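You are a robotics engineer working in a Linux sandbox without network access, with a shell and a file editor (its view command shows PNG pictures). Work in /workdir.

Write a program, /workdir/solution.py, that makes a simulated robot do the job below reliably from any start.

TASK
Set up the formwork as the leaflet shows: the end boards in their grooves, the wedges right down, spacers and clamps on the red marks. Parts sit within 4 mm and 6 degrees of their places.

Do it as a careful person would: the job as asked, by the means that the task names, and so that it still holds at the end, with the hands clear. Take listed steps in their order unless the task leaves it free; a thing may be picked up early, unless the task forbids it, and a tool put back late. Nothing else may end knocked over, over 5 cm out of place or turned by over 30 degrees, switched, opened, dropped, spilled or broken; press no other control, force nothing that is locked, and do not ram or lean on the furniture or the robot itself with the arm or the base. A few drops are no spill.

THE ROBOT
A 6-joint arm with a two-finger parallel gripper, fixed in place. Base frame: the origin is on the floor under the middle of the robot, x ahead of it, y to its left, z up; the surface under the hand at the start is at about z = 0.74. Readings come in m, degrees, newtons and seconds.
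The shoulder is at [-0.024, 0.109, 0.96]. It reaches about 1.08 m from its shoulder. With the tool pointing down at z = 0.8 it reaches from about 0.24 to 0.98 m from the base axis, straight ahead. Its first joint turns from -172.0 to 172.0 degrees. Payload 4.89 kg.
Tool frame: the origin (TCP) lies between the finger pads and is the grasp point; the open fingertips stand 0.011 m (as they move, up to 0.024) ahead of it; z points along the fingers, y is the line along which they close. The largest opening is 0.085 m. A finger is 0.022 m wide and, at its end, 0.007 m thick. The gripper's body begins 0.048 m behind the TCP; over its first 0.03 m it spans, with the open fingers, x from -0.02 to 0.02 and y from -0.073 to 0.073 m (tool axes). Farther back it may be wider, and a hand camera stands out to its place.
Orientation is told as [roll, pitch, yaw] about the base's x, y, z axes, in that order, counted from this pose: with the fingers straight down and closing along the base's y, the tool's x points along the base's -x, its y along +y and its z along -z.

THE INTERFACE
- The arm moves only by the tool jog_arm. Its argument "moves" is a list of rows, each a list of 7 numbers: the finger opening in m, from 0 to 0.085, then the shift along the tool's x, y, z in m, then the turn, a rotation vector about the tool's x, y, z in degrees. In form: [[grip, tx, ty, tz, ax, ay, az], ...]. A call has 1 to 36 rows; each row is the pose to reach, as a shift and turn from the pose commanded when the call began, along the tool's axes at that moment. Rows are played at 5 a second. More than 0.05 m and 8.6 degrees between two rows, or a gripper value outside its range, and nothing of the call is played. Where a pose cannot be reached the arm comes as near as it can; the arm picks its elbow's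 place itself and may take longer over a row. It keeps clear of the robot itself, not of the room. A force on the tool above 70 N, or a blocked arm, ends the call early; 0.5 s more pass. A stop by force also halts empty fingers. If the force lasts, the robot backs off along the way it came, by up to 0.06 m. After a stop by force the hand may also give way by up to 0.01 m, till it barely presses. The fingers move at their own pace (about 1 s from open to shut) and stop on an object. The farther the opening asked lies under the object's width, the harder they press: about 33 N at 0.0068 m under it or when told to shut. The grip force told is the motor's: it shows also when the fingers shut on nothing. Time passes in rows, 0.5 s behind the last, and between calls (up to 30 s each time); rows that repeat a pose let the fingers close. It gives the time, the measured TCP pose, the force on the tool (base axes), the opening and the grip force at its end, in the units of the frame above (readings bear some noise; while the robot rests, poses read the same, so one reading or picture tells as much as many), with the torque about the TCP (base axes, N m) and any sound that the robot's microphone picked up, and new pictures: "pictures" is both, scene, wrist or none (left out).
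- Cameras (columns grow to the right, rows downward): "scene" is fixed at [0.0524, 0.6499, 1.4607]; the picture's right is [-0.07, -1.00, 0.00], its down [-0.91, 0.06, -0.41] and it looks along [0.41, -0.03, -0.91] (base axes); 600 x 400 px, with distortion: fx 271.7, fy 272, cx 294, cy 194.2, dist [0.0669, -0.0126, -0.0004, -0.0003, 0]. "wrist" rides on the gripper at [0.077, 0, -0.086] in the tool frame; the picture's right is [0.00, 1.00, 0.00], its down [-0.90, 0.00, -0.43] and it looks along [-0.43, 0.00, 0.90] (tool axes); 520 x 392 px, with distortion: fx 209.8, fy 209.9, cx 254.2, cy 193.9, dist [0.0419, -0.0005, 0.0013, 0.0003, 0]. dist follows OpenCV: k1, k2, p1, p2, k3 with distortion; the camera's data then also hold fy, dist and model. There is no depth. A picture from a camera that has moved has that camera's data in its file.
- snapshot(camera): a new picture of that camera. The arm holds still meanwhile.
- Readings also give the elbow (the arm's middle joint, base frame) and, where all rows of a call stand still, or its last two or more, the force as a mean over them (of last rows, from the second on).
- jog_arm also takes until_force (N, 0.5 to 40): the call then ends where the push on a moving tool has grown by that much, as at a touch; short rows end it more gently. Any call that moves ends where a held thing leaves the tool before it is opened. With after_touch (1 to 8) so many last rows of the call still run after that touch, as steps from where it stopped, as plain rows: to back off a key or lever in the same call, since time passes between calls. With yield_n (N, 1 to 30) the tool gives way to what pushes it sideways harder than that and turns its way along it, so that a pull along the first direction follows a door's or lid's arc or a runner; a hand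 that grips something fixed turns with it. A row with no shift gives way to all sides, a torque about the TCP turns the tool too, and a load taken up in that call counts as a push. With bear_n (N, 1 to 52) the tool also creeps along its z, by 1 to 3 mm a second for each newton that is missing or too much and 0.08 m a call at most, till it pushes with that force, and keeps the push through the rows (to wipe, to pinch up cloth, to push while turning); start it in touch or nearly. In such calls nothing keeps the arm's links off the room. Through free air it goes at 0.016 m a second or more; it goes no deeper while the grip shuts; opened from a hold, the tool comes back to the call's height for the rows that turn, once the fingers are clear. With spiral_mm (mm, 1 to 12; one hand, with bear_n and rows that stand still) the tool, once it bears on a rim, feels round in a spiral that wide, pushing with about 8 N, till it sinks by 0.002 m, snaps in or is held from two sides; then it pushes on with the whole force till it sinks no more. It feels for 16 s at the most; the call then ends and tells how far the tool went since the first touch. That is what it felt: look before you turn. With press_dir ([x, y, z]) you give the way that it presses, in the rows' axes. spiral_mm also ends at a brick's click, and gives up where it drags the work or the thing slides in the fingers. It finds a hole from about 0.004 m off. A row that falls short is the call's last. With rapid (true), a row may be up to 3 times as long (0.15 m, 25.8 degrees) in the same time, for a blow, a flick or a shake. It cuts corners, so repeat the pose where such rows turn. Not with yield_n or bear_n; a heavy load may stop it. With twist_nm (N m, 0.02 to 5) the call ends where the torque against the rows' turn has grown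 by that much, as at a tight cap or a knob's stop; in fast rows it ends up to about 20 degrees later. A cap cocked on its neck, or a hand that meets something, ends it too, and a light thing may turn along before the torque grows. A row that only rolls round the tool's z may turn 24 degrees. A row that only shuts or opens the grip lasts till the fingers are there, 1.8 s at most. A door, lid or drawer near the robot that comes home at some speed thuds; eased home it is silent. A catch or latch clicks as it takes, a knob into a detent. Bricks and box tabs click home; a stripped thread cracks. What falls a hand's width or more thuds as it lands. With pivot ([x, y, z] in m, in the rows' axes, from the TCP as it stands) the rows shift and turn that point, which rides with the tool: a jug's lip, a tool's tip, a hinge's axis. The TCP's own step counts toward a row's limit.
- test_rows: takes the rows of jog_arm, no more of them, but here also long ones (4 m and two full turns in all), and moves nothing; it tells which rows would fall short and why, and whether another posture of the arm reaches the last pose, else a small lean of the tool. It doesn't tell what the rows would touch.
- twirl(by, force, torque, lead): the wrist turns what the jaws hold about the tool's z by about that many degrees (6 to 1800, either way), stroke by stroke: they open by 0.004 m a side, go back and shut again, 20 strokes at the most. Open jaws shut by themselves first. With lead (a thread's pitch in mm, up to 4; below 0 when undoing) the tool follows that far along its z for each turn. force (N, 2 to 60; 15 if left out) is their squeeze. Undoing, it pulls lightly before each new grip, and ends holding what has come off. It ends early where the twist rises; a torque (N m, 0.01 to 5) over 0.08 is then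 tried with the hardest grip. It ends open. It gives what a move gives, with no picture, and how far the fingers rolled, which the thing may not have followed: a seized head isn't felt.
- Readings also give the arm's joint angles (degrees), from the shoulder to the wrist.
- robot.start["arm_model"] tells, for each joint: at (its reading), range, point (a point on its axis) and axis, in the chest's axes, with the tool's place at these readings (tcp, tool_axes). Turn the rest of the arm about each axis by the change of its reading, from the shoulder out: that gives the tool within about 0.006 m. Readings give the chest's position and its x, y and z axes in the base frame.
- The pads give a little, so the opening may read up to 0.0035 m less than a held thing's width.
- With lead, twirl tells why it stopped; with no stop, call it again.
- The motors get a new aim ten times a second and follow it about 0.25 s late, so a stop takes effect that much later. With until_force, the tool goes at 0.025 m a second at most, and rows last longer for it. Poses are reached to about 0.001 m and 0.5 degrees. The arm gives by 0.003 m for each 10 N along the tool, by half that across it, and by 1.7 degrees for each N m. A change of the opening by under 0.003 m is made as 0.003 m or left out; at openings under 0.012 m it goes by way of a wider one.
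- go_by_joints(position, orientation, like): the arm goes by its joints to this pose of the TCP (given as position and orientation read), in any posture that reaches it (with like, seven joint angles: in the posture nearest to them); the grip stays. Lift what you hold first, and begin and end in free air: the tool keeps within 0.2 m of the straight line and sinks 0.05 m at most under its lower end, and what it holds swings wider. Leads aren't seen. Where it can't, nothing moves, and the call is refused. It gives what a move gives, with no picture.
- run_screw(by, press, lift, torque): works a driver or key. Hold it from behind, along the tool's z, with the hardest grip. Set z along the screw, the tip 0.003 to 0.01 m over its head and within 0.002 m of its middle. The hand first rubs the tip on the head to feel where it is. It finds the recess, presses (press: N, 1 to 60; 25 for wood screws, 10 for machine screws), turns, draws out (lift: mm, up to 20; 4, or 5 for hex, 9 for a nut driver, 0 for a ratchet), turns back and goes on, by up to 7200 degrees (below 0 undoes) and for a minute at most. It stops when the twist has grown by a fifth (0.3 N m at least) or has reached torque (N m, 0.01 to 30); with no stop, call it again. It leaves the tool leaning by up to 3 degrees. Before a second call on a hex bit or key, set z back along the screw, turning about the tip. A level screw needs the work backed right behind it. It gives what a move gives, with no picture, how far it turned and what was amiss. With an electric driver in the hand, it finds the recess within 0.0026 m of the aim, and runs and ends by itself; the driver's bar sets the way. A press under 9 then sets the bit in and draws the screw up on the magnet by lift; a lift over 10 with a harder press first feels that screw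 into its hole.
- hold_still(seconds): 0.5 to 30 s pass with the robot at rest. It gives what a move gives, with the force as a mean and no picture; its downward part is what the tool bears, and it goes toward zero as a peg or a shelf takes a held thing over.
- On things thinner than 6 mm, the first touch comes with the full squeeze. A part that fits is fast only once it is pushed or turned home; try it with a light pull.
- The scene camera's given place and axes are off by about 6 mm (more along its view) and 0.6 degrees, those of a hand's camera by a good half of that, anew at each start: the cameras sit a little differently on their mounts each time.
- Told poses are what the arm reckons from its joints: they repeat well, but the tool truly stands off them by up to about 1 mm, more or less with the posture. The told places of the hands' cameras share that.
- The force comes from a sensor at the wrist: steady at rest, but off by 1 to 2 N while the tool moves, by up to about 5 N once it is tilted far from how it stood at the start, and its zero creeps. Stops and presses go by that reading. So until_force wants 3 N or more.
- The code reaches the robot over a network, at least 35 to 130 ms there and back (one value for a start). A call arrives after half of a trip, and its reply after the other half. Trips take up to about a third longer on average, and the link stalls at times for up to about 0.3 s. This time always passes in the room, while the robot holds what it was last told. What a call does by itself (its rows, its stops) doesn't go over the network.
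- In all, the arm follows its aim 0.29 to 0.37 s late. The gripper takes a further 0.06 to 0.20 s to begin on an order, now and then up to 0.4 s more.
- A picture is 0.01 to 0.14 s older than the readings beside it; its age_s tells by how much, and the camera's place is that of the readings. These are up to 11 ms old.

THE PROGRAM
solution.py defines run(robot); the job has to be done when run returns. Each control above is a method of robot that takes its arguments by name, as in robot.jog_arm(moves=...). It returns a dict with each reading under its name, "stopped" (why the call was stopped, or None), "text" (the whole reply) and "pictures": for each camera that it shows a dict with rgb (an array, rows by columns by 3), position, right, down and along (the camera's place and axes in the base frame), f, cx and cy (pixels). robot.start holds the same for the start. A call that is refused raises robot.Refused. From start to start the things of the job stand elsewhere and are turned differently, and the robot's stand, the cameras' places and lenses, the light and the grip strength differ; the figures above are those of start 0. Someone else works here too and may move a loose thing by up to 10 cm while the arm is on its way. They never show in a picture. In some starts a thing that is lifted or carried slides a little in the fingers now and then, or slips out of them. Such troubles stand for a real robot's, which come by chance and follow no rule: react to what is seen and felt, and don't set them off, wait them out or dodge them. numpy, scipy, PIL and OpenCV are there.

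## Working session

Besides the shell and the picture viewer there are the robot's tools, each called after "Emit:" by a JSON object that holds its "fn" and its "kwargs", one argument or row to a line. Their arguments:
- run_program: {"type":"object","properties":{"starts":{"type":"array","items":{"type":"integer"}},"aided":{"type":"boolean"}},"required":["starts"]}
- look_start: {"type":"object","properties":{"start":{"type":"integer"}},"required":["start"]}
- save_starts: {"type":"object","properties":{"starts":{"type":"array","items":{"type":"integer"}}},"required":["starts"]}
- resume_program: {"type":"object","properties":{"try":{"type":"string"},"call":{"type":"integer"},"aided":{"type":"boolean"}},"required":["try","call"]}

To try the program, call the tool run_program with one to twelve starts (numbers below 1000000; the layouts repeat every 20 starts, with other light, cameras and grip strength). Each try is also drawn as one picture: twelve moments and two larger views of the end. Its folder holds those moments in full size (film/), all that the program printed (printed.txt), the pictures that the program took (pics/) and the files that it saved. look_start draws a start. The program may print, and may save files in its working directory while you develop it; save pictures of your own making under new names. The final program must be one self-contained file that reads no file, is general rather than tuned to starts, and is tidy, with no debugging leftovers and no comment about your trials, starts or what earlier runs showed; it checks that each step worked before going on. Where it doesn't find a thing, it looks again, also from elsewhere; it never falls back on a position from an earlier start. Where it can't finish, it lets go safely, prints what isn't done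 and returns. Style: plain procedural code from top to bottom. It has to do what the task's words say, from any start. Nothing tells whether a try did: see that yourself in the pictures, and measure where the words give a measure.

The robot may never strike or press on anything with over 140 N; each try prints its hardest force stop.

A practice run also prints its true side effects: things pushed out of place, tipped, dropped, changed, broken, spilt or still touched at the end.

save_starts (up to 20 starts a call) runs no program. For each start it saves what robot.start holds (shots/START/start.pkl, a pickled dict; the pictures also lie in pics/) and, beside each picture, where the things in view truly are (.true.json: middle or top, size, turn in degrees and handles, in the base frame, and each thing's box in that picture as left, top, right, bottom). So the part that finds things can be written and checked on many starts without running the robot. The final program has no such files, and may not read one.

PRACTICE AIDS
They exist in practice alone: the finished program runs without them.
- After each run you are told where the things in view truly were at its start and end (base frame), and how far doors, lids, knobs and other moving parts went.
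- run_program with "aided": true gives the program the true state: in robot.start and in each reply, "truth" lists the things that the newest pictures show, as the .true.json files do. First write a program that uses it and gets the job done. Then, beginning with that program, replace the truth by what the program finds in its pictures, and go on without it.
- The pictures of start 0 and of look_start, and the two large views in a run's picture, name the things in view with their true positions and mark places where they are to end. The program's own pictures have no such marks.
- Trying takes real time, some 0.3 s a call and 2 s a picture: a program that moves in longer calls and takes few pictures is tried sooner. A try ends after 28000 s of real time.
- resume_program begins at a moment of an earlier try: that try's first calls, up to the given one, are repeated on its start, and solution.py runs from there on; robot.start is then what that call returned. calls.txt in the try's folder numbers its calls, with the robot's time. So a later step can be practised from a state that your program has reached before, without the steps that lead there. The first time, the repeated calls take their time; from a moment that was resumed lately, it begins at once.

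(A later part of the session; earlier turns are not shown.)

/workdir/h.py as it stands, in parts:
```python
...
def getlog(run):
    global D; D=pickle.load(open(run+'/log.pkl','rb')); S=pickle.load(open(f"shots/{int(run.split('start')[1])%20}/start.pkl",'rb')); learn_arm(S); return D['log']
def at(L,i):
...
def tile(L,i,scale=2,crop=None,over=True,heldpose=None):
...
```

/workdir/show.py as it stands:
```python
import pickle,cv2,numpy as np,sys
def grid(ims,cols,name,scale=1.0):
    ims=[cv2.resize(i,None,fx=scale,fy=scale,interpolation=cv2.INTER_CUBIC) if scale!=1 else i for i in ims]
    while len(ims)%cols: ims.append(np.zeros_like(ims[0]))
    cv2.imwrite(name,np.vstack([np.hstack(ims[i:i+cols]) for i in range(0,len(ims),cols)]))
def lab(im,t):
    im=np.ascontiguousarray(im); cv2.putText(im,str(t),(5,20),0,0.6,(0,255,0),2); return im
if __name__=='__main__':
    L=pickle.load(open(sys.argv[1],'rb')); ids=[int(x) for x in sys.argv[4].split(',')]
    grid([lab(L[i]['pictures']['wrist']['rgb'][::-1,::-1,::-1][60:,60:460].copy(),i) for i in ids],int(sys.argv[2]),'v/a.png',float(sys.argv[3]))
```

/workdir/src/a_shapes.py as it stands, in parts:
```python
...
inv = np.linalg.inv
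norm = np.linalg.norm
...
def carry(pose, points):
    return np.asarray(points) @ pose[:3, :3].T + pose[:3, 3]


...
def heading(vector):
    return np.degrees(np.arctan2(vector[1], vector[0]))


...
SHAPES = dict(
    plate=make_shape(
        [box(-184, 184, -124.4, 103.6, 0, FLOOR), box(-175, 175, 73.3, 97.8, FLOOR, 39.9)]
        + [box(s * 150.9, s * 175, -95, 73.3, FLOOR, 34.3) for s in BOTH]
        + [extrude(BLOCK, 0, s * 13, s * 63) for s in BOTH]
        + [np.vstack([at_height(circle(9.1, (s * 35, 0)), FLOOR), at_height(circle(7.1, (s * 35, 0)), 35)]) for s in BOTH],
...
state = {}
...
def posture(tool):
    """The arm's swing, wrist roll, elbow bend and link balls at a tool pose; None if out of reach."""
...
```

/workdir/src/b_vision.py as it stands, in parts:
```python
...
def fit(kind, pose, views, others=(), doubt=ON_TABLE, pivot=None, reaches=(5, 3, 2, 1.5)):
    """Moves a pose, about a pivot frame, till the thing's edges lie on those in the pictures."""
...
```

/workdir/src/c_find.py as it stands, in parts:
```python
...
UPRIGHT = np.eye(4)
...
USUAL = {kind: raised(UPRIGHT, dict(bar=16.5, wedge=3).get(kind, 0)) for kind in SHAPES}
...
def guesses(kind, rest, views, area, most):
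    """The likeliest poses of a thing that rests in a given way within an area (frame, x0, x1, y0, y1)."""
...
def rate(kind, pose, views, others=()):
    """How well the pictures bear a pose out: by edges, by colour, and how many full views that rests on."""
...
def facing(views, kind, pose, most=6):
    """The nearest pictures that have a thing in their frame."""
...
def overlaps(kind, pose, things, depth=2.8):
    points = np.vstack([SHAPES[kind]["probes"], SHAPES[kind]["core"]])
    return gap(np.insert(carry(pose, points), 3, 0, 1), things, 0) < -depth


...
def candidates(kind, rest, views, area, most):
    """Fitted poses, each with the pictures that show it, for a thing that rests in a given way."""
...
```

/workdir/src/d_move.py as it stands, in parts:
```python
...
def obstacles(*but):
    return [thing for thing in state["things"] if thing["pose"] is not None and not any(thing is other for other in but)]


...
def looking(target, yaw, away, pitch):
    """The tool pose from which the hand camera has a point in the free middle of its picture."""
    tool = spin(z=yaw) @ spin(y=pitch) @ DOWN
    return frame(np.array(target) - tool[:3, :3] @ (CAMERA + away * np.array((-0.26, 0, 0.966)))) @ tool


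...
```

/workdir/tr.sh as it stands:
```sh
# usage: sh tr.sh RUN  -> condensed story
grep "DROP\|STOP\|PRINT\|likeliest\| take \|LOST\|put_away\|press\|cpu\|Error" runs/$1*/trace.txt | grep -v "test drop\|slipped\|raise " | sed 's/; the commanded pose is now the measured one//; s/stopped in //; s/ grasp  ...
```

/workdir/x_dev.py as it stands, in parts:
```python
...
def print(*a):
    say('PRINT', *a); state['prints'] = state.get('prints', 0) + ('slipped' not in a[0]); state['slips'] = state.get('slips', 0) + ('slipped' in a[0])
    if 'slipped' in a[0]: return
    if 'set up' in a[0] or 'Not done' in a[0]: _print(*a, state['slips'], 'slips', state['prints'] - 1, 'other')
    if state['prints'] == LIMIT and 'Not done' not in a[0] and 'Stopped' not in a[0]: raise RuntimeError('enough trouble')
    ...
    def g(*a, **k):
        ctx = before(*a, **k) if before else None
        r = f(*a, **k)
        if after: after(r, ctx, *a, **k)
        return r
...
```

```bash
cd /workdir && sed -i 's#runs/$1\*/trace.txt#runs/$1/trace.txt#' tr.sh; for s in 10 13 2 5; do echo "### $s"; sh tr.sh 011_start$s | uniq -f2; done
```

```text
### 10
[123 p17] DROP side 0.0
[154 p22] likeliest 5 0.74 side [-273 112 34] up[-0.0, 0.0, 1]
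[196 p27] likeliest 5 0.76 side [-274. 113 35. ] up[-0.0, -0.0, 1]
[282 p37] DROP side 0.0
[320 p42] likeliest 5 0.77 side [0. -64 55] up[0.0, 0.0, 1]
[361 p47] likeliest 5 0.76 side [0 -64 55] up[0.0, 0.0, 1]
[398 p50] DROP end 0.0
[431 p55] review stand LOST [290 148 -0] [-0. -0. 0]
[431 p55] review end LOST [258 84 0] [-0. -0. 173]
[431 p55] likeliest 5 0.73 end [252 40 14] up[-0.07, -0.99, 0.13]
[477 p60] likeliest 5 0.75 stand [295 172 17] up[0.0, 0.0, 1]
[477 p60] likeliest 5 0.73 end [252 40 14] up[-0.07, 0.99, -0.13]
[532 p65] likeliest 5 0.74 end [251 39 15] up[0.07, -0.98, -0.16]
[532 p65] likeliest 5 0.69 end [265 113 7] up[-0.0, 1.0, 0]
[579 p70] likeliest 5 0.70 end [265 113 7] up[-0.0, 1.0, 0]
[595 p72] take end [252 39 15] up[0.07, -0.98, -0.16] cost 36 slant 27 69 85
[657 p78] take end [-349. -299. 57] up[1.0, -0.0, 0] cost 11 slant 60 14 30.8
[703 p83] PRINT end board: it cannot be taken as it lies
RuntimeError: enough trouble
[768 p99] cpu 246 wall jog/snap [477. 105.]
### 13
[239 p32] DROP end 0.0
[268 p37] likeliest 5 0.74 end [299 31 35] up[-0.0, 0.0, 1]
[339 p46] DROP end 0.0
[370 p51] likeliest 5 0.70 end [-125 0 55] up[0.0, -0.0, 1]
[406 p56] likeliest 5 0.72 end [-125 0 55] up[0.0, -0.0, 1]
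[437 p59] DROP wedge 0.0
[468 p64] likeliest 5 0.53 wedge [227 158 48] up[-0.0, -0.0, 1]
[504 p69] likeliest 5 0.61 wedge [227 158 49] up[-0.0, -0.0, 1]
[530 p72] DROP wedge 0.0
[563 p77] likeliest 5 0.56 wedge [225 158. 48] up[-0.0, -0.0, 1]
[599 p82] likeliest 5 0.62 wedge [225 158. 49] up[-0.0, -0.0, 1]
[628 p85] DROP wedge 0.0
[655 p90] likeliest 5 0.63 wedge [22 24. 33] up[0.4, 0.92, 0.04]
[692 p95] likeliest 5 0.66 wedge [22 23 34] up[0.39, 0.92, 0.06]
[730 p100] DROP wedge 0.0
[767 p105] likeliest 5 0.83 wedge [43 -183. 7] up[-0.0, 1.0, 0.06]
[797 p110] likeliest 5 0.84 wedge [43 -182 7] up[-0.0, 1.0, 0.06]
[810 p112] take wedge [43 -183 7] up[-0.0, 1.0, 0.06] cost 18 slant 34 35 51
[855 p117] PRINT wedge: it cannot be taken as it lies
RuntimeError: enough trouble
[925 p133] cpu 226 wall jog/snap [586. 132.]
### 2
[173 p33] likeliest 5 0.35 rack [-30 268 51] up[0.2, 0.04, -0.98]
[193 p37] likeliest 4 0.47 rack [85 259. 41] up[-0.09, 0.99, -0.06]
[211 p38] DROP side 0.0
[244 p43] likeliest 5 0.83 side [-227 -33. 35] up[-0.0, 0.0, 1]
[286 p48] likeliest 5 0.83 side [-227 -33 35. ] up[-0.0, 0.0, 1]
[318 p51] DROP side 0.0
[352 p56] likeliest 5 0.83 side [-223 -35. 34] up[-0.0, 0.0, 1]
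[394 p61] likeliest 5 0.83 side [-223 -35 34] up[-0.0, 0.0, 1]
[466 p69] DROP side 0.0
[503 p74] likeliest 5 0.77 side [-115 -48 46] up[-0.01, -1.0, 0.01]
[545 p79] likeliest 5 0.77 side [-115 -47 46] up[0.0, -1.0, -0]
[567 p81] take side [-115 -48 46] up[-0.0, 1.0, -0] cost 35 slant 45 69 85
[621 p85] PRINT side board: the hand was stopped on its way
[629 p87] take side [-229 -269 149] up[-1.0, -0.0, 0] cost 11 slant 45 20 36.8
[820 p109] DROP wedge 0.0
[852 p114] likeliest 5 0.69 wedge [11 7. 35] up[-0.44, -0.9, 0.05]
[889 p119] likeliest 5 0.73 wedge [12 6 35] up[0.44, 0.9, 0.05]
[904 p121] PRINT wedge: it cannot be taken as it lies
RuntimeError: enough trouble
[966 p135] cpu 251 wall jog/snap [609. 139.]
### 5
[201 p27] DROP end 0.0
[234 p32] review wedge LOST [156 127 0. ] [0. 0. 78]
[234 p32] likeliest 5 0.82 wedge [109 138 7] up[-0.0, 1.0, 0.06]
[279 p37] review end LOST [270. 36 0] [0. -0. 167]
[279 p37] likeliest 5 0.87 wedge [110 138 7] up[-0.0, 1.0, 0.06]
[279 p37] likeliest 5 0.77 end [291 32. 34] up[-0.0, -0.0, 1]
[334 p42] likeliest 5 0.78 end [291 31 34] up[-0.0, -0.0, 1]
[334 p42] likeliest 5 0.49 end [204 98 26] up[-0.0, -0.77, -0.64]
[380 p47] likeliest 5 0.47 end [204 98 27] up[0.01, -0.77, -0.64]
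[396 p49] take end [203 99 27] up[0.01, -0.77, -0.64] cost 10 slant 52 14 30.8
[458 p55] DROP end 0.0
[488 p60] likeliest 5 0.58 end [352 -4 25] up[0.18, -0.94, -0]
[525 p65] likeliest 5 0.75 end [352 -5 26] up[0.17, 0.94, 0]
[540 p67] take end [352 -5 26] up[0.17, 0.94, 0] cost 40 slant 26 69 85
[592 p73] take end [-351 -300 57] up[1.0, -0.0, 0] cost 10 slant 53 14 30.8
[678 p83] take wedge [109 138 7] up[-0.0, 1.0, 0.06] cost 18 slant 34 35 46
[745 p90] DROP spacer 0.0
[778 p95] likeliest 5 0.44 spacer [40 216 19] up[0.0, -0.96, 0.28]
[818 p100] likeliest 5 0.64 spacer [82 248 49] up[-0.86, -0.05, -0]
[934 p109] PRINT spacer: the part does not go in
[935 p109] put_away
[970 p114] likeliest 5 0.62 spacer [431. -298 13] up[-0.0, -0.0, 1]
[1002 p119] likeliest 5 0.65 spacer [431 -298 13] up[-0.0, -0.0, 1]
[1036 p122] DROP spacer 0.0
[1069 p127] likeliest 5 0.66 spacer [267 -159 13] up[-0.0, -0.0, 1]
[1108 p132] likeliest 5 0.68 spacer [267 -159 13] up[-0.0, -0.0, 1]
[1219 p141] PRINT spacer: the part does not go in
[1221 p141] put_away
[1256 p146] likeliest 5 0.61 spacer [430 -299 13] up[-0.0, -0.0, 1]
[1289 p151] likeliest 5 0.65 spacer [431. -299 13] up[-0.0, -0.0, 1]
[1323 p154] DROP spacer 0.0
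[1359 p159] likeliest 5 0.48 spacer [-61. 217 19] up[0.0, 0.96, 0.28]
[1396 p164] likeliest 5 0.65 spacer [-20 253 60] up[0.87, -0.49, -0.09]
[1413 p166] PRINT spacer: it cannot be taken as it lies
RuntimeError: enough trouble
[1490 p178] cpu 361 wall jog/snap [991. 184.]
```

```bash
cd /workdir && for s in 15 12 7 16; do echo "### $s"; sh tr.sh 011_start$s | uniq -f2 | awk '/likeliest/{k=$6; if (k==last) {buf=$0; next} else {if (buf) print buf; buf=$0; last=k; next}} {if (buf) print buf; buf=""; last=""; print}' | sed 's/likeliest/L/; s/-0\.0,/0,/g; s/0\.0,/0,/g'; done
```

```text
### 15
[306 p41] take wedge [295 366 17] up[-1.0, 0, -0] cost 40 slant 15 15.41764705882353 31.41764705882353
[322 p42] DROP wedge 0.0
[356 p49] L 7 0.72 wedge [296. 360 17] up[-1.0, 0, 0]
[374 p51] take wedge [296. 360 17] up[-1.0, 0, 0] cost 40 slant 15 15.41764705882353 31.41764705882353
[424 p57] take wedge [-379 -239 18] up[-1.0, 0, 0] cost 20 slant 52 19 35.5
[442 p58] DROP wedge 0.0
[506 p68] L 5 0.84 wedge [-9 -202 17] up[-1.0, 0, 0]
[521 p70] take wedge [-9 -202 17] up[-1.0, 0, 0] cost 34 slant 0 19 35.5
[542 p72] DROP wedge 0.0
[611 p82] L 5 0.80 wedge [-380 -220 18] up[-1.0, 0, 0]
[627 p84] take wedge [-380 -220 18] up[-1.0, 0, 0] cost 20 slant 53 19 35.5
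[643 p85] DROP wedge 0.0
[714 p95] L 5 0.83 wedge [-143 -189 8] up[0, 1.0, 0.06]
[729 p97] take wedge [-143 -189 8] up[0, 1.0, 0.06] cost 27 slant 3 35 51
[775 p103] take wedge [-379 -240. 7] up[0, 1.0, 0.06] cost 14 slant 64 35 51
[791 p104] DROP wedge 0.0
[864 p114] L 5 0.84 wedge [-372 -239 8] up[0, 1.0, 0.06]
[880 p116] take wedge [-372 -239 8] up[0, 1.0, 0.06] cost 14 slant 64 35 51
[952 p123] DROP spacer 0.0
[1026 p133] L 5 0.53 spacer [88 251 21] up[0, -0.14, -0.99]
[1141 p142] PRINT spacer: the part does not go in
[1142 p142] put_away
[1222 p152] L 5 0.68 spacer [-380 -239 13] up[0, 0, 1]
[1333 p161] PRINT spacer: the part does not go in
[1335 p161] put_away
[1412 p171] L 5 0.68 spacer [-380 -239 13] up[0, 0, 1]
[1517 p180] PRINT spacer: the part does not go in
[1519 p180] put_away
[1598 p190] L 5 0.68 spacer [-380 -239 13] up[0, 0, 1]
[1704 p199] PRINT spacer: the part does not go in
[1706 p199] put_away
[1784 p209] L 5 0.69 spacer [-380. -239 13] up[0, 0, 1]
[1895 p218] PRINT spacer: the part does not go in
[1897 p218] put_away
[1974 p228] L 5 0.68 spacer [-379 -241. 13] up[0, 0, 1]
[2086 p237] PRINT spacer: the part does not go in
[2088 p237] put_away
[2167 p247] L 5 0.68 spacer [-380 -240 13] up[0, 0, 1]
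[2281 p256] PRINT spacer: the part does not go in
[2283 p256] put_away
[2361 p266] L 5 0.68 spacer [-379 -241 13] up[0, 0, 1]
[2467 p275] PRINT spacer: the part does not go in
[2468 p275] put_away
[2546 p285] L 5 0.68 spacer [-380 -240. 13] up[0, 0, 1]
[2659 p294] PRINT spacer: the part does not go in
RuntimeError: enough trouble
[2659 p294] cpu 435 wall jog/snap [2136. 286.]
### 12
[123 p17] DROP side 0.0
[199 p27] L 5 0.70 side [-28. 26. 63] up[0.05, -0.01, 1]
[219 p29] take side [-28 25 63] up[0.05, -0.01, 1] cost 1 slant 3 20 36.8
[239 p30] DROP side 0.0
[311 p40] L 5 0.72 side [-0 55 55] up[0, 0, 1]
[648 p77] DROP spacer 0.0
[721 p87] L 5 0.62 spacer [55. -174 11] up[0, 1.0, 0]
[738 p89] take spacer [55. -174 11] up[0, 1.0, 0] cost 50 slant 30 27 43
[796 p95] take spacer [-380 -239 50] up[-1.0, 0, -0] cost 24 slant 60 22 38
[928 p107] PRINT bar: the part does not go in
[929 p107] put_away
[1010 p117] L 5 0.86 bar [-379. -240 4] up[0, 0, 1]
[1250 p144] STOP row 16: the held thing left the tool [] 0 [-0.3, 0.3, 0]
[1322 p154] L 5 0.62 bar [-0 1 49] up[0, 0.99, 0.15]
[1340 p156] take bar [-1. 0 49] up[0, 0.99, 0.15] cost 1 slant 2 10 26.4
[1469 p170] DROP bar 0.0
[1541 p180] L 5 0.61 bar [6 -11 49] up[-0.03, -0.96, -0.26]
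[1558 p182] take bar [6 -11 49] up[-0.03, -0.96, -0.26] cost 2 slant 7 10 26.4
[2135 p246] PRINT Stopped: the bar did not come to sit right
[2135 p246] PRINT Not done: bar, bar, pipe, pipe, clamp, clamp
[2135 p246] cpu 315 wall jog/snap [1478. 235.]
### 7
[336 p42] DROP wedge 0.0
[405 p52] L 5 0.81 wedge [294 22. 8. ] up[0, 1.0, 0.06]
[420 p54] take wedge [294 22. 8. ] up[0, 1.0, 0.06] cost 25 slant 3 35 51
[437 p55] DROP wedge 0.0
[515 p65] L 5 0.85 wedge [-259 -248 7] up[0, 1.0, 0.06]
[530 p67] take wedge [-259 -248 7] up[0, 1.0, 0.06] cost 13 slant 57 35 51
[680 p83] DROP bar 0.0
[711 p88] L 5 0.76 bar [-407 -54 16] up[0, 0, 1]
[868 p106] DROP pipe 0.0
[903 p111] L 5 0.00 None None
[1086 p148] L 5 0.09 pipe [343 190 35] up[0, 0, 1]
[1139 p157] L 4 0.00 None None
[1157 p158] PRINT pipe: the hand was stopped on its way
[1183 p163] L 5 0.00 None None
[1330 p195] L 5 0.17 pipe [-76 -19 115] up[0.2, -0.13, 0.97]
[1419 p209] L 4 0.00 None None
[1436 p210] PRINT pipe: the hand was stopped on its way
[1462 p215] L 5 0.00 None None
[1695 p261] L 4 0.17 pipe [327 188 70] up[-0.78, -0.01, -0.62]
[1711 p262] PRINT pipe: the hand was stopped on its way
[1737 p267] L 5 0.00 None None
[1949 p309] L 5 0.04 pipe [345 200 63] up[0, -0.15, -0.99]
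[1970 p313] L 4 0.00 None None
[1987 p314] PRINT pipe: the hand was stopped on its way
[2013 p319] L 5 0.00 None None
[2225 p361] L 5 0.03 pipe [355. 193 65] up[-0.04, -0.13, -0.99]
[2248 p365] L 4 0.00 None None
[2265 p366] PRINT pipe: the hand was stopped on its way
[2291 p371] L 5 0.00 None None
[2437 p403] L 5 0.06 pipe [-116 -12 136] up[0.37, -0.01, 0.93]
[2526 p417] L 4 0.00 None None
[2544 p418] PRINT pipe: the hand was stopped on its way
[2570 p423] L 5 0.00 None None
[2779 p465] L 5 0.03 pipe [375 205 35] up[0, 0, 1]
[2801 p469] L 4 0.00 None None
[2818 p470] PRINT pipe: the hand was stopped on its way
[2844 p475] L 5 0.00 None None
[3022 p512] L 5 0.28 pipe [9 6 63] up[-0.62, -0.75, 0.22]
[3054 p517] L 5 0.00 None None
[3075 p521] L 4 0.09 pipe [295 173 92] up[0.39, 0, -0.92]
[3092 p522] PRINT pipe: the hand was stopped on its way
[3118 p527] L 5 0.00 None None
[3296 p564] L 5 0.09 pipe [343 193 35] up[0, 0, 1]
[3348 p573] L 4 0.00 None None
[3365 p574] PRINT pipe: the hand was stopped on its way
RuntimeError: enough trouble
[3365 p574] cpu 708 wall jog/snap [2266. 544.]
### 16
[204 p27] DROP end 0.0
[270 p37] L 5 0.77 end [287 23. 34] up[0, 0, 1]
[341 p45] DROP end 0.0
[411 p55] L 5 0.78 end [367 52 34] up[0, 0, 1]
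[508 p67] take wedge [234 105 7] up[0, 1.0, 0.06] cost 26 slant 3 35 51
[566 p73] take wedge [-379 -239 6] up[0, 1.0, 0.06] cost 13 slant 57 35 51
[587 p74] DROP wedge 0.0
[657 p84] L 5 0.78 wedge [-182 -165 18] up[0.09, 0.96, 0.28]
[672 p86] take wedge [-182 -165 18] up[0.09, 0.96, 0.28] cost 17 slant 8 35 51
[899 p109] DROP bar 0.0
[931 p114] review rack LOST [-420 130 -0. ] [-0. 0. 119]
[978 p119] L 5 0.79 bar [-423 121 16] up[0, 0, 1]
[1032 p124] L 5 0.68 rack [-444 119 9] up[0, 0, 1]
[1175 p142] DROP clamp 0.0
[1238 p152] L 5 0.73 clamp [293 -82 9] up[0, 1.0, 0]
[1296 p159] take clamp [293 -81 9] up[0, 1.0, 0] cost 37 slant 30 11 27.9
[1351 p165] take clamp [430 -156. 80] up[1.0, 0, 0] cost 10 slant 52 19 35.4
[1400 p170] PRINT The formwork is set up.
[1400 p170] cpu 255 wall jog/snap [972. 178.]
```

```bash
cd /workdir && cat > ovm.py <<'EOF'
exec(open('h.py').read())
T=[]; sc=float(sys.argv[2]); crop=eval(sys.argv[3])
for a in sys.argv[4:]:
    run,ids=a.split(':'); L=getlog('runs/'+run.replace('/','_start'))
    for i in ids.split(','):
        im=tile(L,abs(int(i)),sc,crop,not i.startswith('-')); cv2.putText(im,run,(60,18),0,0.5,(0,255,255),1); T.append(im)
grid(T,int(sys.argv[1]),'v/a.png')
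EOF
python ovm.py 4 1.25 "(100,420,130,392)" 011/10:82 011/13:-94,116 011/2:-118 011/15:-127,-131,-141 011/7:-107,-110 011/12:-184,-245 011/5:-108
```

```text
(no output)
```

View /workdir/v/a.png

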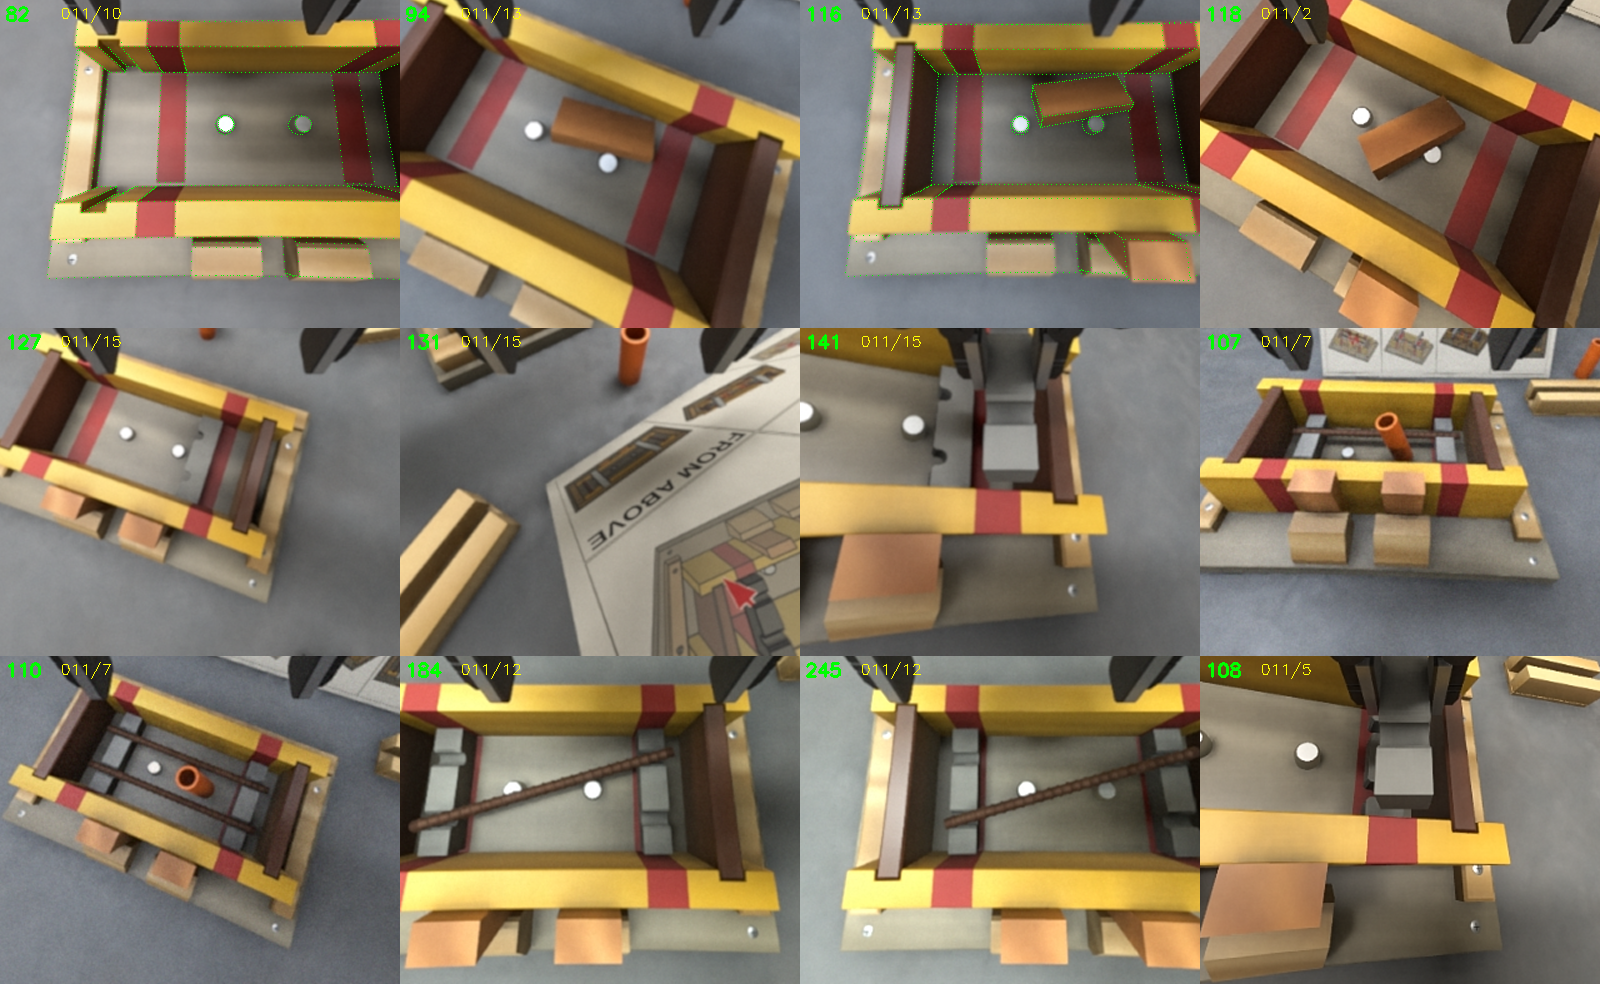

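```bash
cd /workdir && awk 'NR>1' runs/011_start12/trace.txt | grep -n "" | sed -n '/fill (.bar., 1)/,$p' | grep -v "steer\|hunt" | cut -d: -f2- | cut -c1-150 | head -64; head -8 runs/011_start2/trace.txt | cut -c1-150; grep -B3 -A1 "stopped on" runs/011_start2/trace.txt | cut -c1-150;  grep -B2 "stopped on" runs/011_start7/trace.txt | head -3| cut -c1-150
```

```text
[858 c322 p100] === fill ('bar', 1)
[858 c322 p100] take bar [-401.4   56.2   16.5] up[0.0, -0.0, 1.0] cost 1.4 grasp [-0.   0.  21.5] slant 0 10.4 26.4
[875 c329 p101]   taken 9.9 29.7 [-0.2  0.6 -0.6]
[882 c333 p103]   lined [ 0.  -0.2  0.2] goal ('bar', 1) slant 0
[888 c336 p103]   lower 7.6 [ 0.1 -0.1  7.6][ 0.1 -0.   0. ] [0.1 0.6 1.1]
[891 c339 p104]   lined [ 0.3 -0.   0.2] goal ('bar', 1) slant 0
[895 c341 p104]   lower 8.3 [-0.2  0.5  8.3][-0.  -0.1 -0.3] [ 0.1  0.2 -0.7]
[899 c344 p105]   lined [ 0.1 -0.1  0.2] goal ('bar', 1) slant 0
[906 c348 p105]   lower 8.6 [ 0.4 -0.2  8.6][ 0.1  0.1 -0.1] [-0.4  0.4  1.4]
[909 c351 p106]   lined [ 0.4 -0.1  0. ] goal ('bar', 1) slant 0
[915 c354 p106]   lower 7.8 [-0.6  0.1  7.8][-0.   0.1 -0. ] [0.3 0.6 1.5]
[918 c357 p107]   lined [ 0.3 -0.3  0.2] goal ('bar', 1) slant 0
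[926 c361 p107]   lower 7.8 [ 0.4 -0.3  7.8][ 0.1  0.1 -0.2] [-0.3  0.1  0.9]
[928 c362 p107] PRINT bar: the part does not go in
[929 c363 p107] put_away
[973 c377 p112]   likeliest 5 0.84 bar [-379.  -240.2    4.1] up[0.01, -0.54, -0.84]
[1010 c387 p117]   likeliest 5 0.86 bar [-379.  -240.5    4.9] up[-0.0, 0.0, 1.0]
[1027 c391 p119]   inspect spacer ('spacer', -1) [0.5 2.1 0. ][  0.   -0.  179.5]
[1027 c391 p119] === fill ('bar', 1)
[1027 c391 p119] take bar [-442.3   50.    16.5] up[-0.0, -0.0, 1.0] cost 1.4 grasp [-0.   0.  21.5] slant 0 10.4 26.4
[1044 c398 p120]   taken 9.9 29.4 [-0.1  0.5 -1.2]
[1051 c402 p122]   lined [ 0.5 -0.2  0.2] goal ('bar', 1) slant 0
[1056 c404 p122]   lower 7.9 [ 0.3 -0.   7.9][-0.2 -0.1  0.1] [0.  0.6 0.3]
[1059 c407 p123]   lined [0.3 0.1 0.2] goal ('bar', 1) slant 0
[1066 c411 p123]   lower 7.6 [-0.1  0.4  7.6][-0.2 -0.1  0.2] [0.2 1.3 1. ]
[1069 c414 p124]   lined [0.1 0.1 0.2] goal ('bar', 1) slant 1
[1074 c416 p124]   lower 8.5 [0.2 0.2 8.5][ 0.3  0.2 -0.3] [-0.1 -0.1  1.3]
[1077 c419 p125]   lined [ 0.3 -0.2  0.2] goal ('bar', 1) slant 0
[1084 c423 p125]   lower 7.5 [0.3 0.2 7.5][ 0.  -0.2  0. ] [0.  0.9 1.3]
[1094 c429 p127]   inspect bar ('bar', 1) [  0.5 -24.    0. ][-0.  -0.  15.8]
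[1094 c429 p127] === fill ('bar', 1)
[1094 c429 p127] take bar [ 0.5  1.  43.2] up[0.0, -0.0, 1.0] cost 3.1 grasp [-0.   0.  21.5] slant 0 10.4 21.4
[1113 c436 p128]   taken 9.700000000000001 29.7 [-0.2  0.9 -0.6]
[1114 c438 p129]   lined [ 0.2 -0.2  0.3] goal ('bar', 1) slant 0
[1119 c440 p129]   lower -0.3 [-0.1 -0.1 -0.3][0.1 0.1 0.1] [0.6 0.6 1.3]
[1130 c446 p131] === fill ('bar', 1)
[1130 c446 p131] take bar [-0.3  1.1 43.2] up[0.0, -0.0, 1.0] cost 3.1 grasp [-0.   0.  21.5] slant 0 10.4 21.4
[1149 c453 p132]   taken 9.700000000000001 29.3 [-0.2  0.8 -0.7]
[1150 c455 p133]   lined [ 0.2 -0.   0.3] goal ('bar', 1) slant 0
[1155 c457 p133]   lower -0.2 [ 0.1  0.2 -0.2][ 0.  -0.1  0.1] [0.1 0.5 1.3]
[1165 c463 p135]   inspect bar ('bar', 1) [ -0.  -23.6  -0. ][-0.  -0.  15.9]
[1165 c463 p135] === fill ('bar', 1)
[1165 c463 p135] take bar [-0.   1.4 43.2] up[0.0, -0.0, 1.0] cost 3.2 grasp [-0.   0.  21.5] slant 0 10.4 17.4
[1184 c470 p136]   taken 9.700000000000001 30.6 [ 0.   1.1 -0.8]
[1185 c472 p137]   lined [ 0.3 -0.1  0.2] goal ('bar', 1) slant 0
[1190 c474 p137]   lower -0.4 [-0.2 -0.1 -0.4][-0.   0.2  0. ] [0.1 0.  1. ]
[1200 c480 p139] === fill ('bar', 1)
[1200 c480 p139] take bar [ 0.1  1.6 43.2] up[0.0, -0.0, 1.0] cost 3.2 grasp [-0.   0.  21.5] slant 0 10.4 17.4
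[1219 c487 p140]   taken 9.700000000000001 29.5 [ 0.3  0.8 -1.2]
[1220 c489 p141]   lined [ 0.3 -0.2  0.3] goal ('bar', 1) slant 0
[1225 c491 p141]   lower -0.4 [ 0.2  0.  -0.4][-0.  -0.2  0. ] [0.  0.3 1.1]
[1235 c497 p143]   inspect bar ('bar', 1) [  0.2 -23.3  -0. ][-0.  -0.  15.9]
[1235 c497 p143] === fill ('bar', 1)
[1235 c497 p143] take bar [ 0.2  1.7 43.2] up[0.0, -0.0, 1.0] cost 3.2 grasp [-0.   0.  21.5] slant 0 10.4 17.4
[1250 c504 p144] STOP stopped in row 16: the held thing left the tool; the commanded pose is now the measured one [] 0.0 [-0.3, 0.3, 0.6]
[1254 c504 p144]   touch 20 4.7 short [-0.3  0.3  0.6]
[1254 c504 p144] PRINT bar: the part slipped out of the fingers
[1282 c517 p149]   likeliest 5 0.61 bar [-0.7  1.  49.7] up[0.0, -0.45, -0.89]
[1322 c527 p154]   likeliest 5 0.62 bar [-0.9  1.1 49.1] up[0.0, 0.99, 0.15]
[1340 c531 p156] === fill ('bar', 1)
[1340 c531 p156] take bar [-1.   0.8 49.1] up[0.0, 0.99, 0.15] cost 1.8 grasp [-0.   0.  21.5] slant 2 10.4 26.4
[1359 c538 p157]   taken 9.700000000000001 29.4 [ 0.4  0.4 -0.8]
[1360 c540 p158]   lined [0.5 0.  0.3] goal ('bar', 1) slant 0
[1364 c542 p158]   lower 5.5 [-0.2  0.1  5.5][ 0.1 -0.   0.1] [0.5 0.  1.2]
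[42 c13 p6] search 2s 
      leaflet [-42.9 300.7   0. ] [-0.  -0.   1.8] lacking []
[74 c33 p16] search 48s lacking ['rack']
[140 c57 p28] search 5s lacking ['rack']
[140 c57 p28] hunt [-0.  0.] ['rack']
[173 c67 p33]   likeliest 5 0.35 rack [-30.4 268.5  51.8] up[0.2, 0.04, -0.98]
[193 c75 p37]   likeliest 4 0.47 rack [ 85.4 259.   41.1] up[-0.09, 0.99, -0.06]
[193 c75 p37] === fill ('side', 1)
[598 c208 p83]   inhand [ 1.5 -0.3  0.1][ 0.  -0.1 -0.4]
[600 c210 p84]   lined [ 0. -0.  0.] goal [-229.9 -269.9  149.8] up[-1.0, -0.0, 0.0] slant 45
[605 c211 p84]   lower -1.1 [ 0.9 -0.1  0.3][-0.   0.3 -0.1] [0.7 0.7 1.5]
[621 c217 p85] PRINT side board: the hand was stopped on its way
[629 c221 p87] === fill ('side', -1)
[1139 c446 p157]   likeliest 4 0.00 None None
[1139 c446 p157] hunt [  -0. -250.] ['pipe']
[1157 c449 p158] PRINT pipe: the hand was stopped on its way
```

```bash
cd /workdir && cat > /tmp/d.py <<'EOF'
exec(open('h.py').read())
f=lambda T:(lambda j: f"(sw{j['swing']:.0f} r{j['roll']:.0f} b{j['bend']:.0f} wr{norm(j['balls'][0,:2]):.0f} z{j['balls'][0,2]:.0f})" if j else 'X')(posture(T))
for run,i,spot,away in (('011_start7',157,(0,-250,20),340),('011_start2',84,(-230,-270,150),200+SHAPES['side']['radius'])):
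    L=getlog('runs/'+run); at(L,i); s=carry(state['plate']['pose'],spot)
    print([f(looking(s,heading(s)+t,away,p)) for t,p in ((-70,-10),(-70,-20),(-70,0),(0,-20),(0,-30),(70,-10))], 'next pic', f(L[i+1]['tool']))
B=[]
for r in glob.glob('runs/011*'):
    L=getlog(r); B+=[(j['bend'],norm(j['balls'][0,:2])) for e in L if (j:=posture(e['tool']))]
B=np.array(B); print(np.sort(B[:,0])[-30::3],np.sort(B[:,1])[:30:3])
L=getlog('runs/011_start2'); V=[at(L,i) for i in range(28)]; at(L,28); pl=state['plate']['pose']
for t in obstacles():
    if t['kind']=='bar': print('bar',(inv(pl)@t['pose'])[:3,3])
for p,near in candidates('rack',USUAL['rack'],V,(pl,-620,640,-400,440),6): print((inv(pl)@p)[:3,3],rate('rack',p,near,obstacles()))
bars=[t['pose'] for t in obstacles() if t['kind']=='bar']; g=bars[0].copy(); g[:2,3]=(bars[0][:2,3]+bars[1][:2,3])/2; g[2,3]=state['table']
near=facing(V,'rack',g); g=fit('rack',g,near,obstacles()); print('true',(inv(pl)@g)[:3,3],rate('rack',g,near,obstacles()),overlaps('rack',g,obstacles()),[(inv(pl)@p)[:2,3] for p in guesses('rack',UPRIGHT,V,(pl,-620,640,-400,440),12)])
EOF
python /tmp/d.py
```

```text
['(sw52 r70 b114 wr499 z1235)', '(sw62 r80 b116 wr492 z1211)', '(sw42 r61 b111 wr519 z1244)', '(sw35 r-16 b139 wr347 z1211)', 'X', '(sw29 r-93 b116 wr499 z1235)'] next pic (sw47 r69 b74 wr742 z1234)
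['(sw84 r72 b87 wr536 z1377)', '(sw93 r81 b90 wr529 z1352)', '(sw76 r64 b83 wr558 z1387)', '(sw70 r-11 b115 wr378 z1352)', '(sw67 r-13 b129 wr300 z1313)', '(sw63 r-89 b90 wr536 z1377)'] next pic (sw43 r-3 b63 wr812 z1153)
[133.4  133.83 135.55 136.65 137.16 137.43 138.22 139.01 139.62 140.44] [356.79 370.24 378.98 390.53 400.27 401.74 403.25 409.8  417.86 423.11]
bar [-435.74  -88.62    5.13]
bar [-399.45  -65.74    5.16]
true [-416.5   -78.28    0.05] (np.float64(0.5634148743854253), np.float64(0.9073170731707317), np.float64(4.84006734006734)) True [array([-416.,  -78.]), array([-470.,   40.]), array([-360., -196.]), array([-422.,  -68.]), array([-412.,  -92.]), array([-452.,  -96.]), array([-394.,  -74.]), array([-380.,  -62.]), array([-440.,  -90.]), array([-474., -106.]), array([-480.,   22.]), array([-432.,  -92.])]
```

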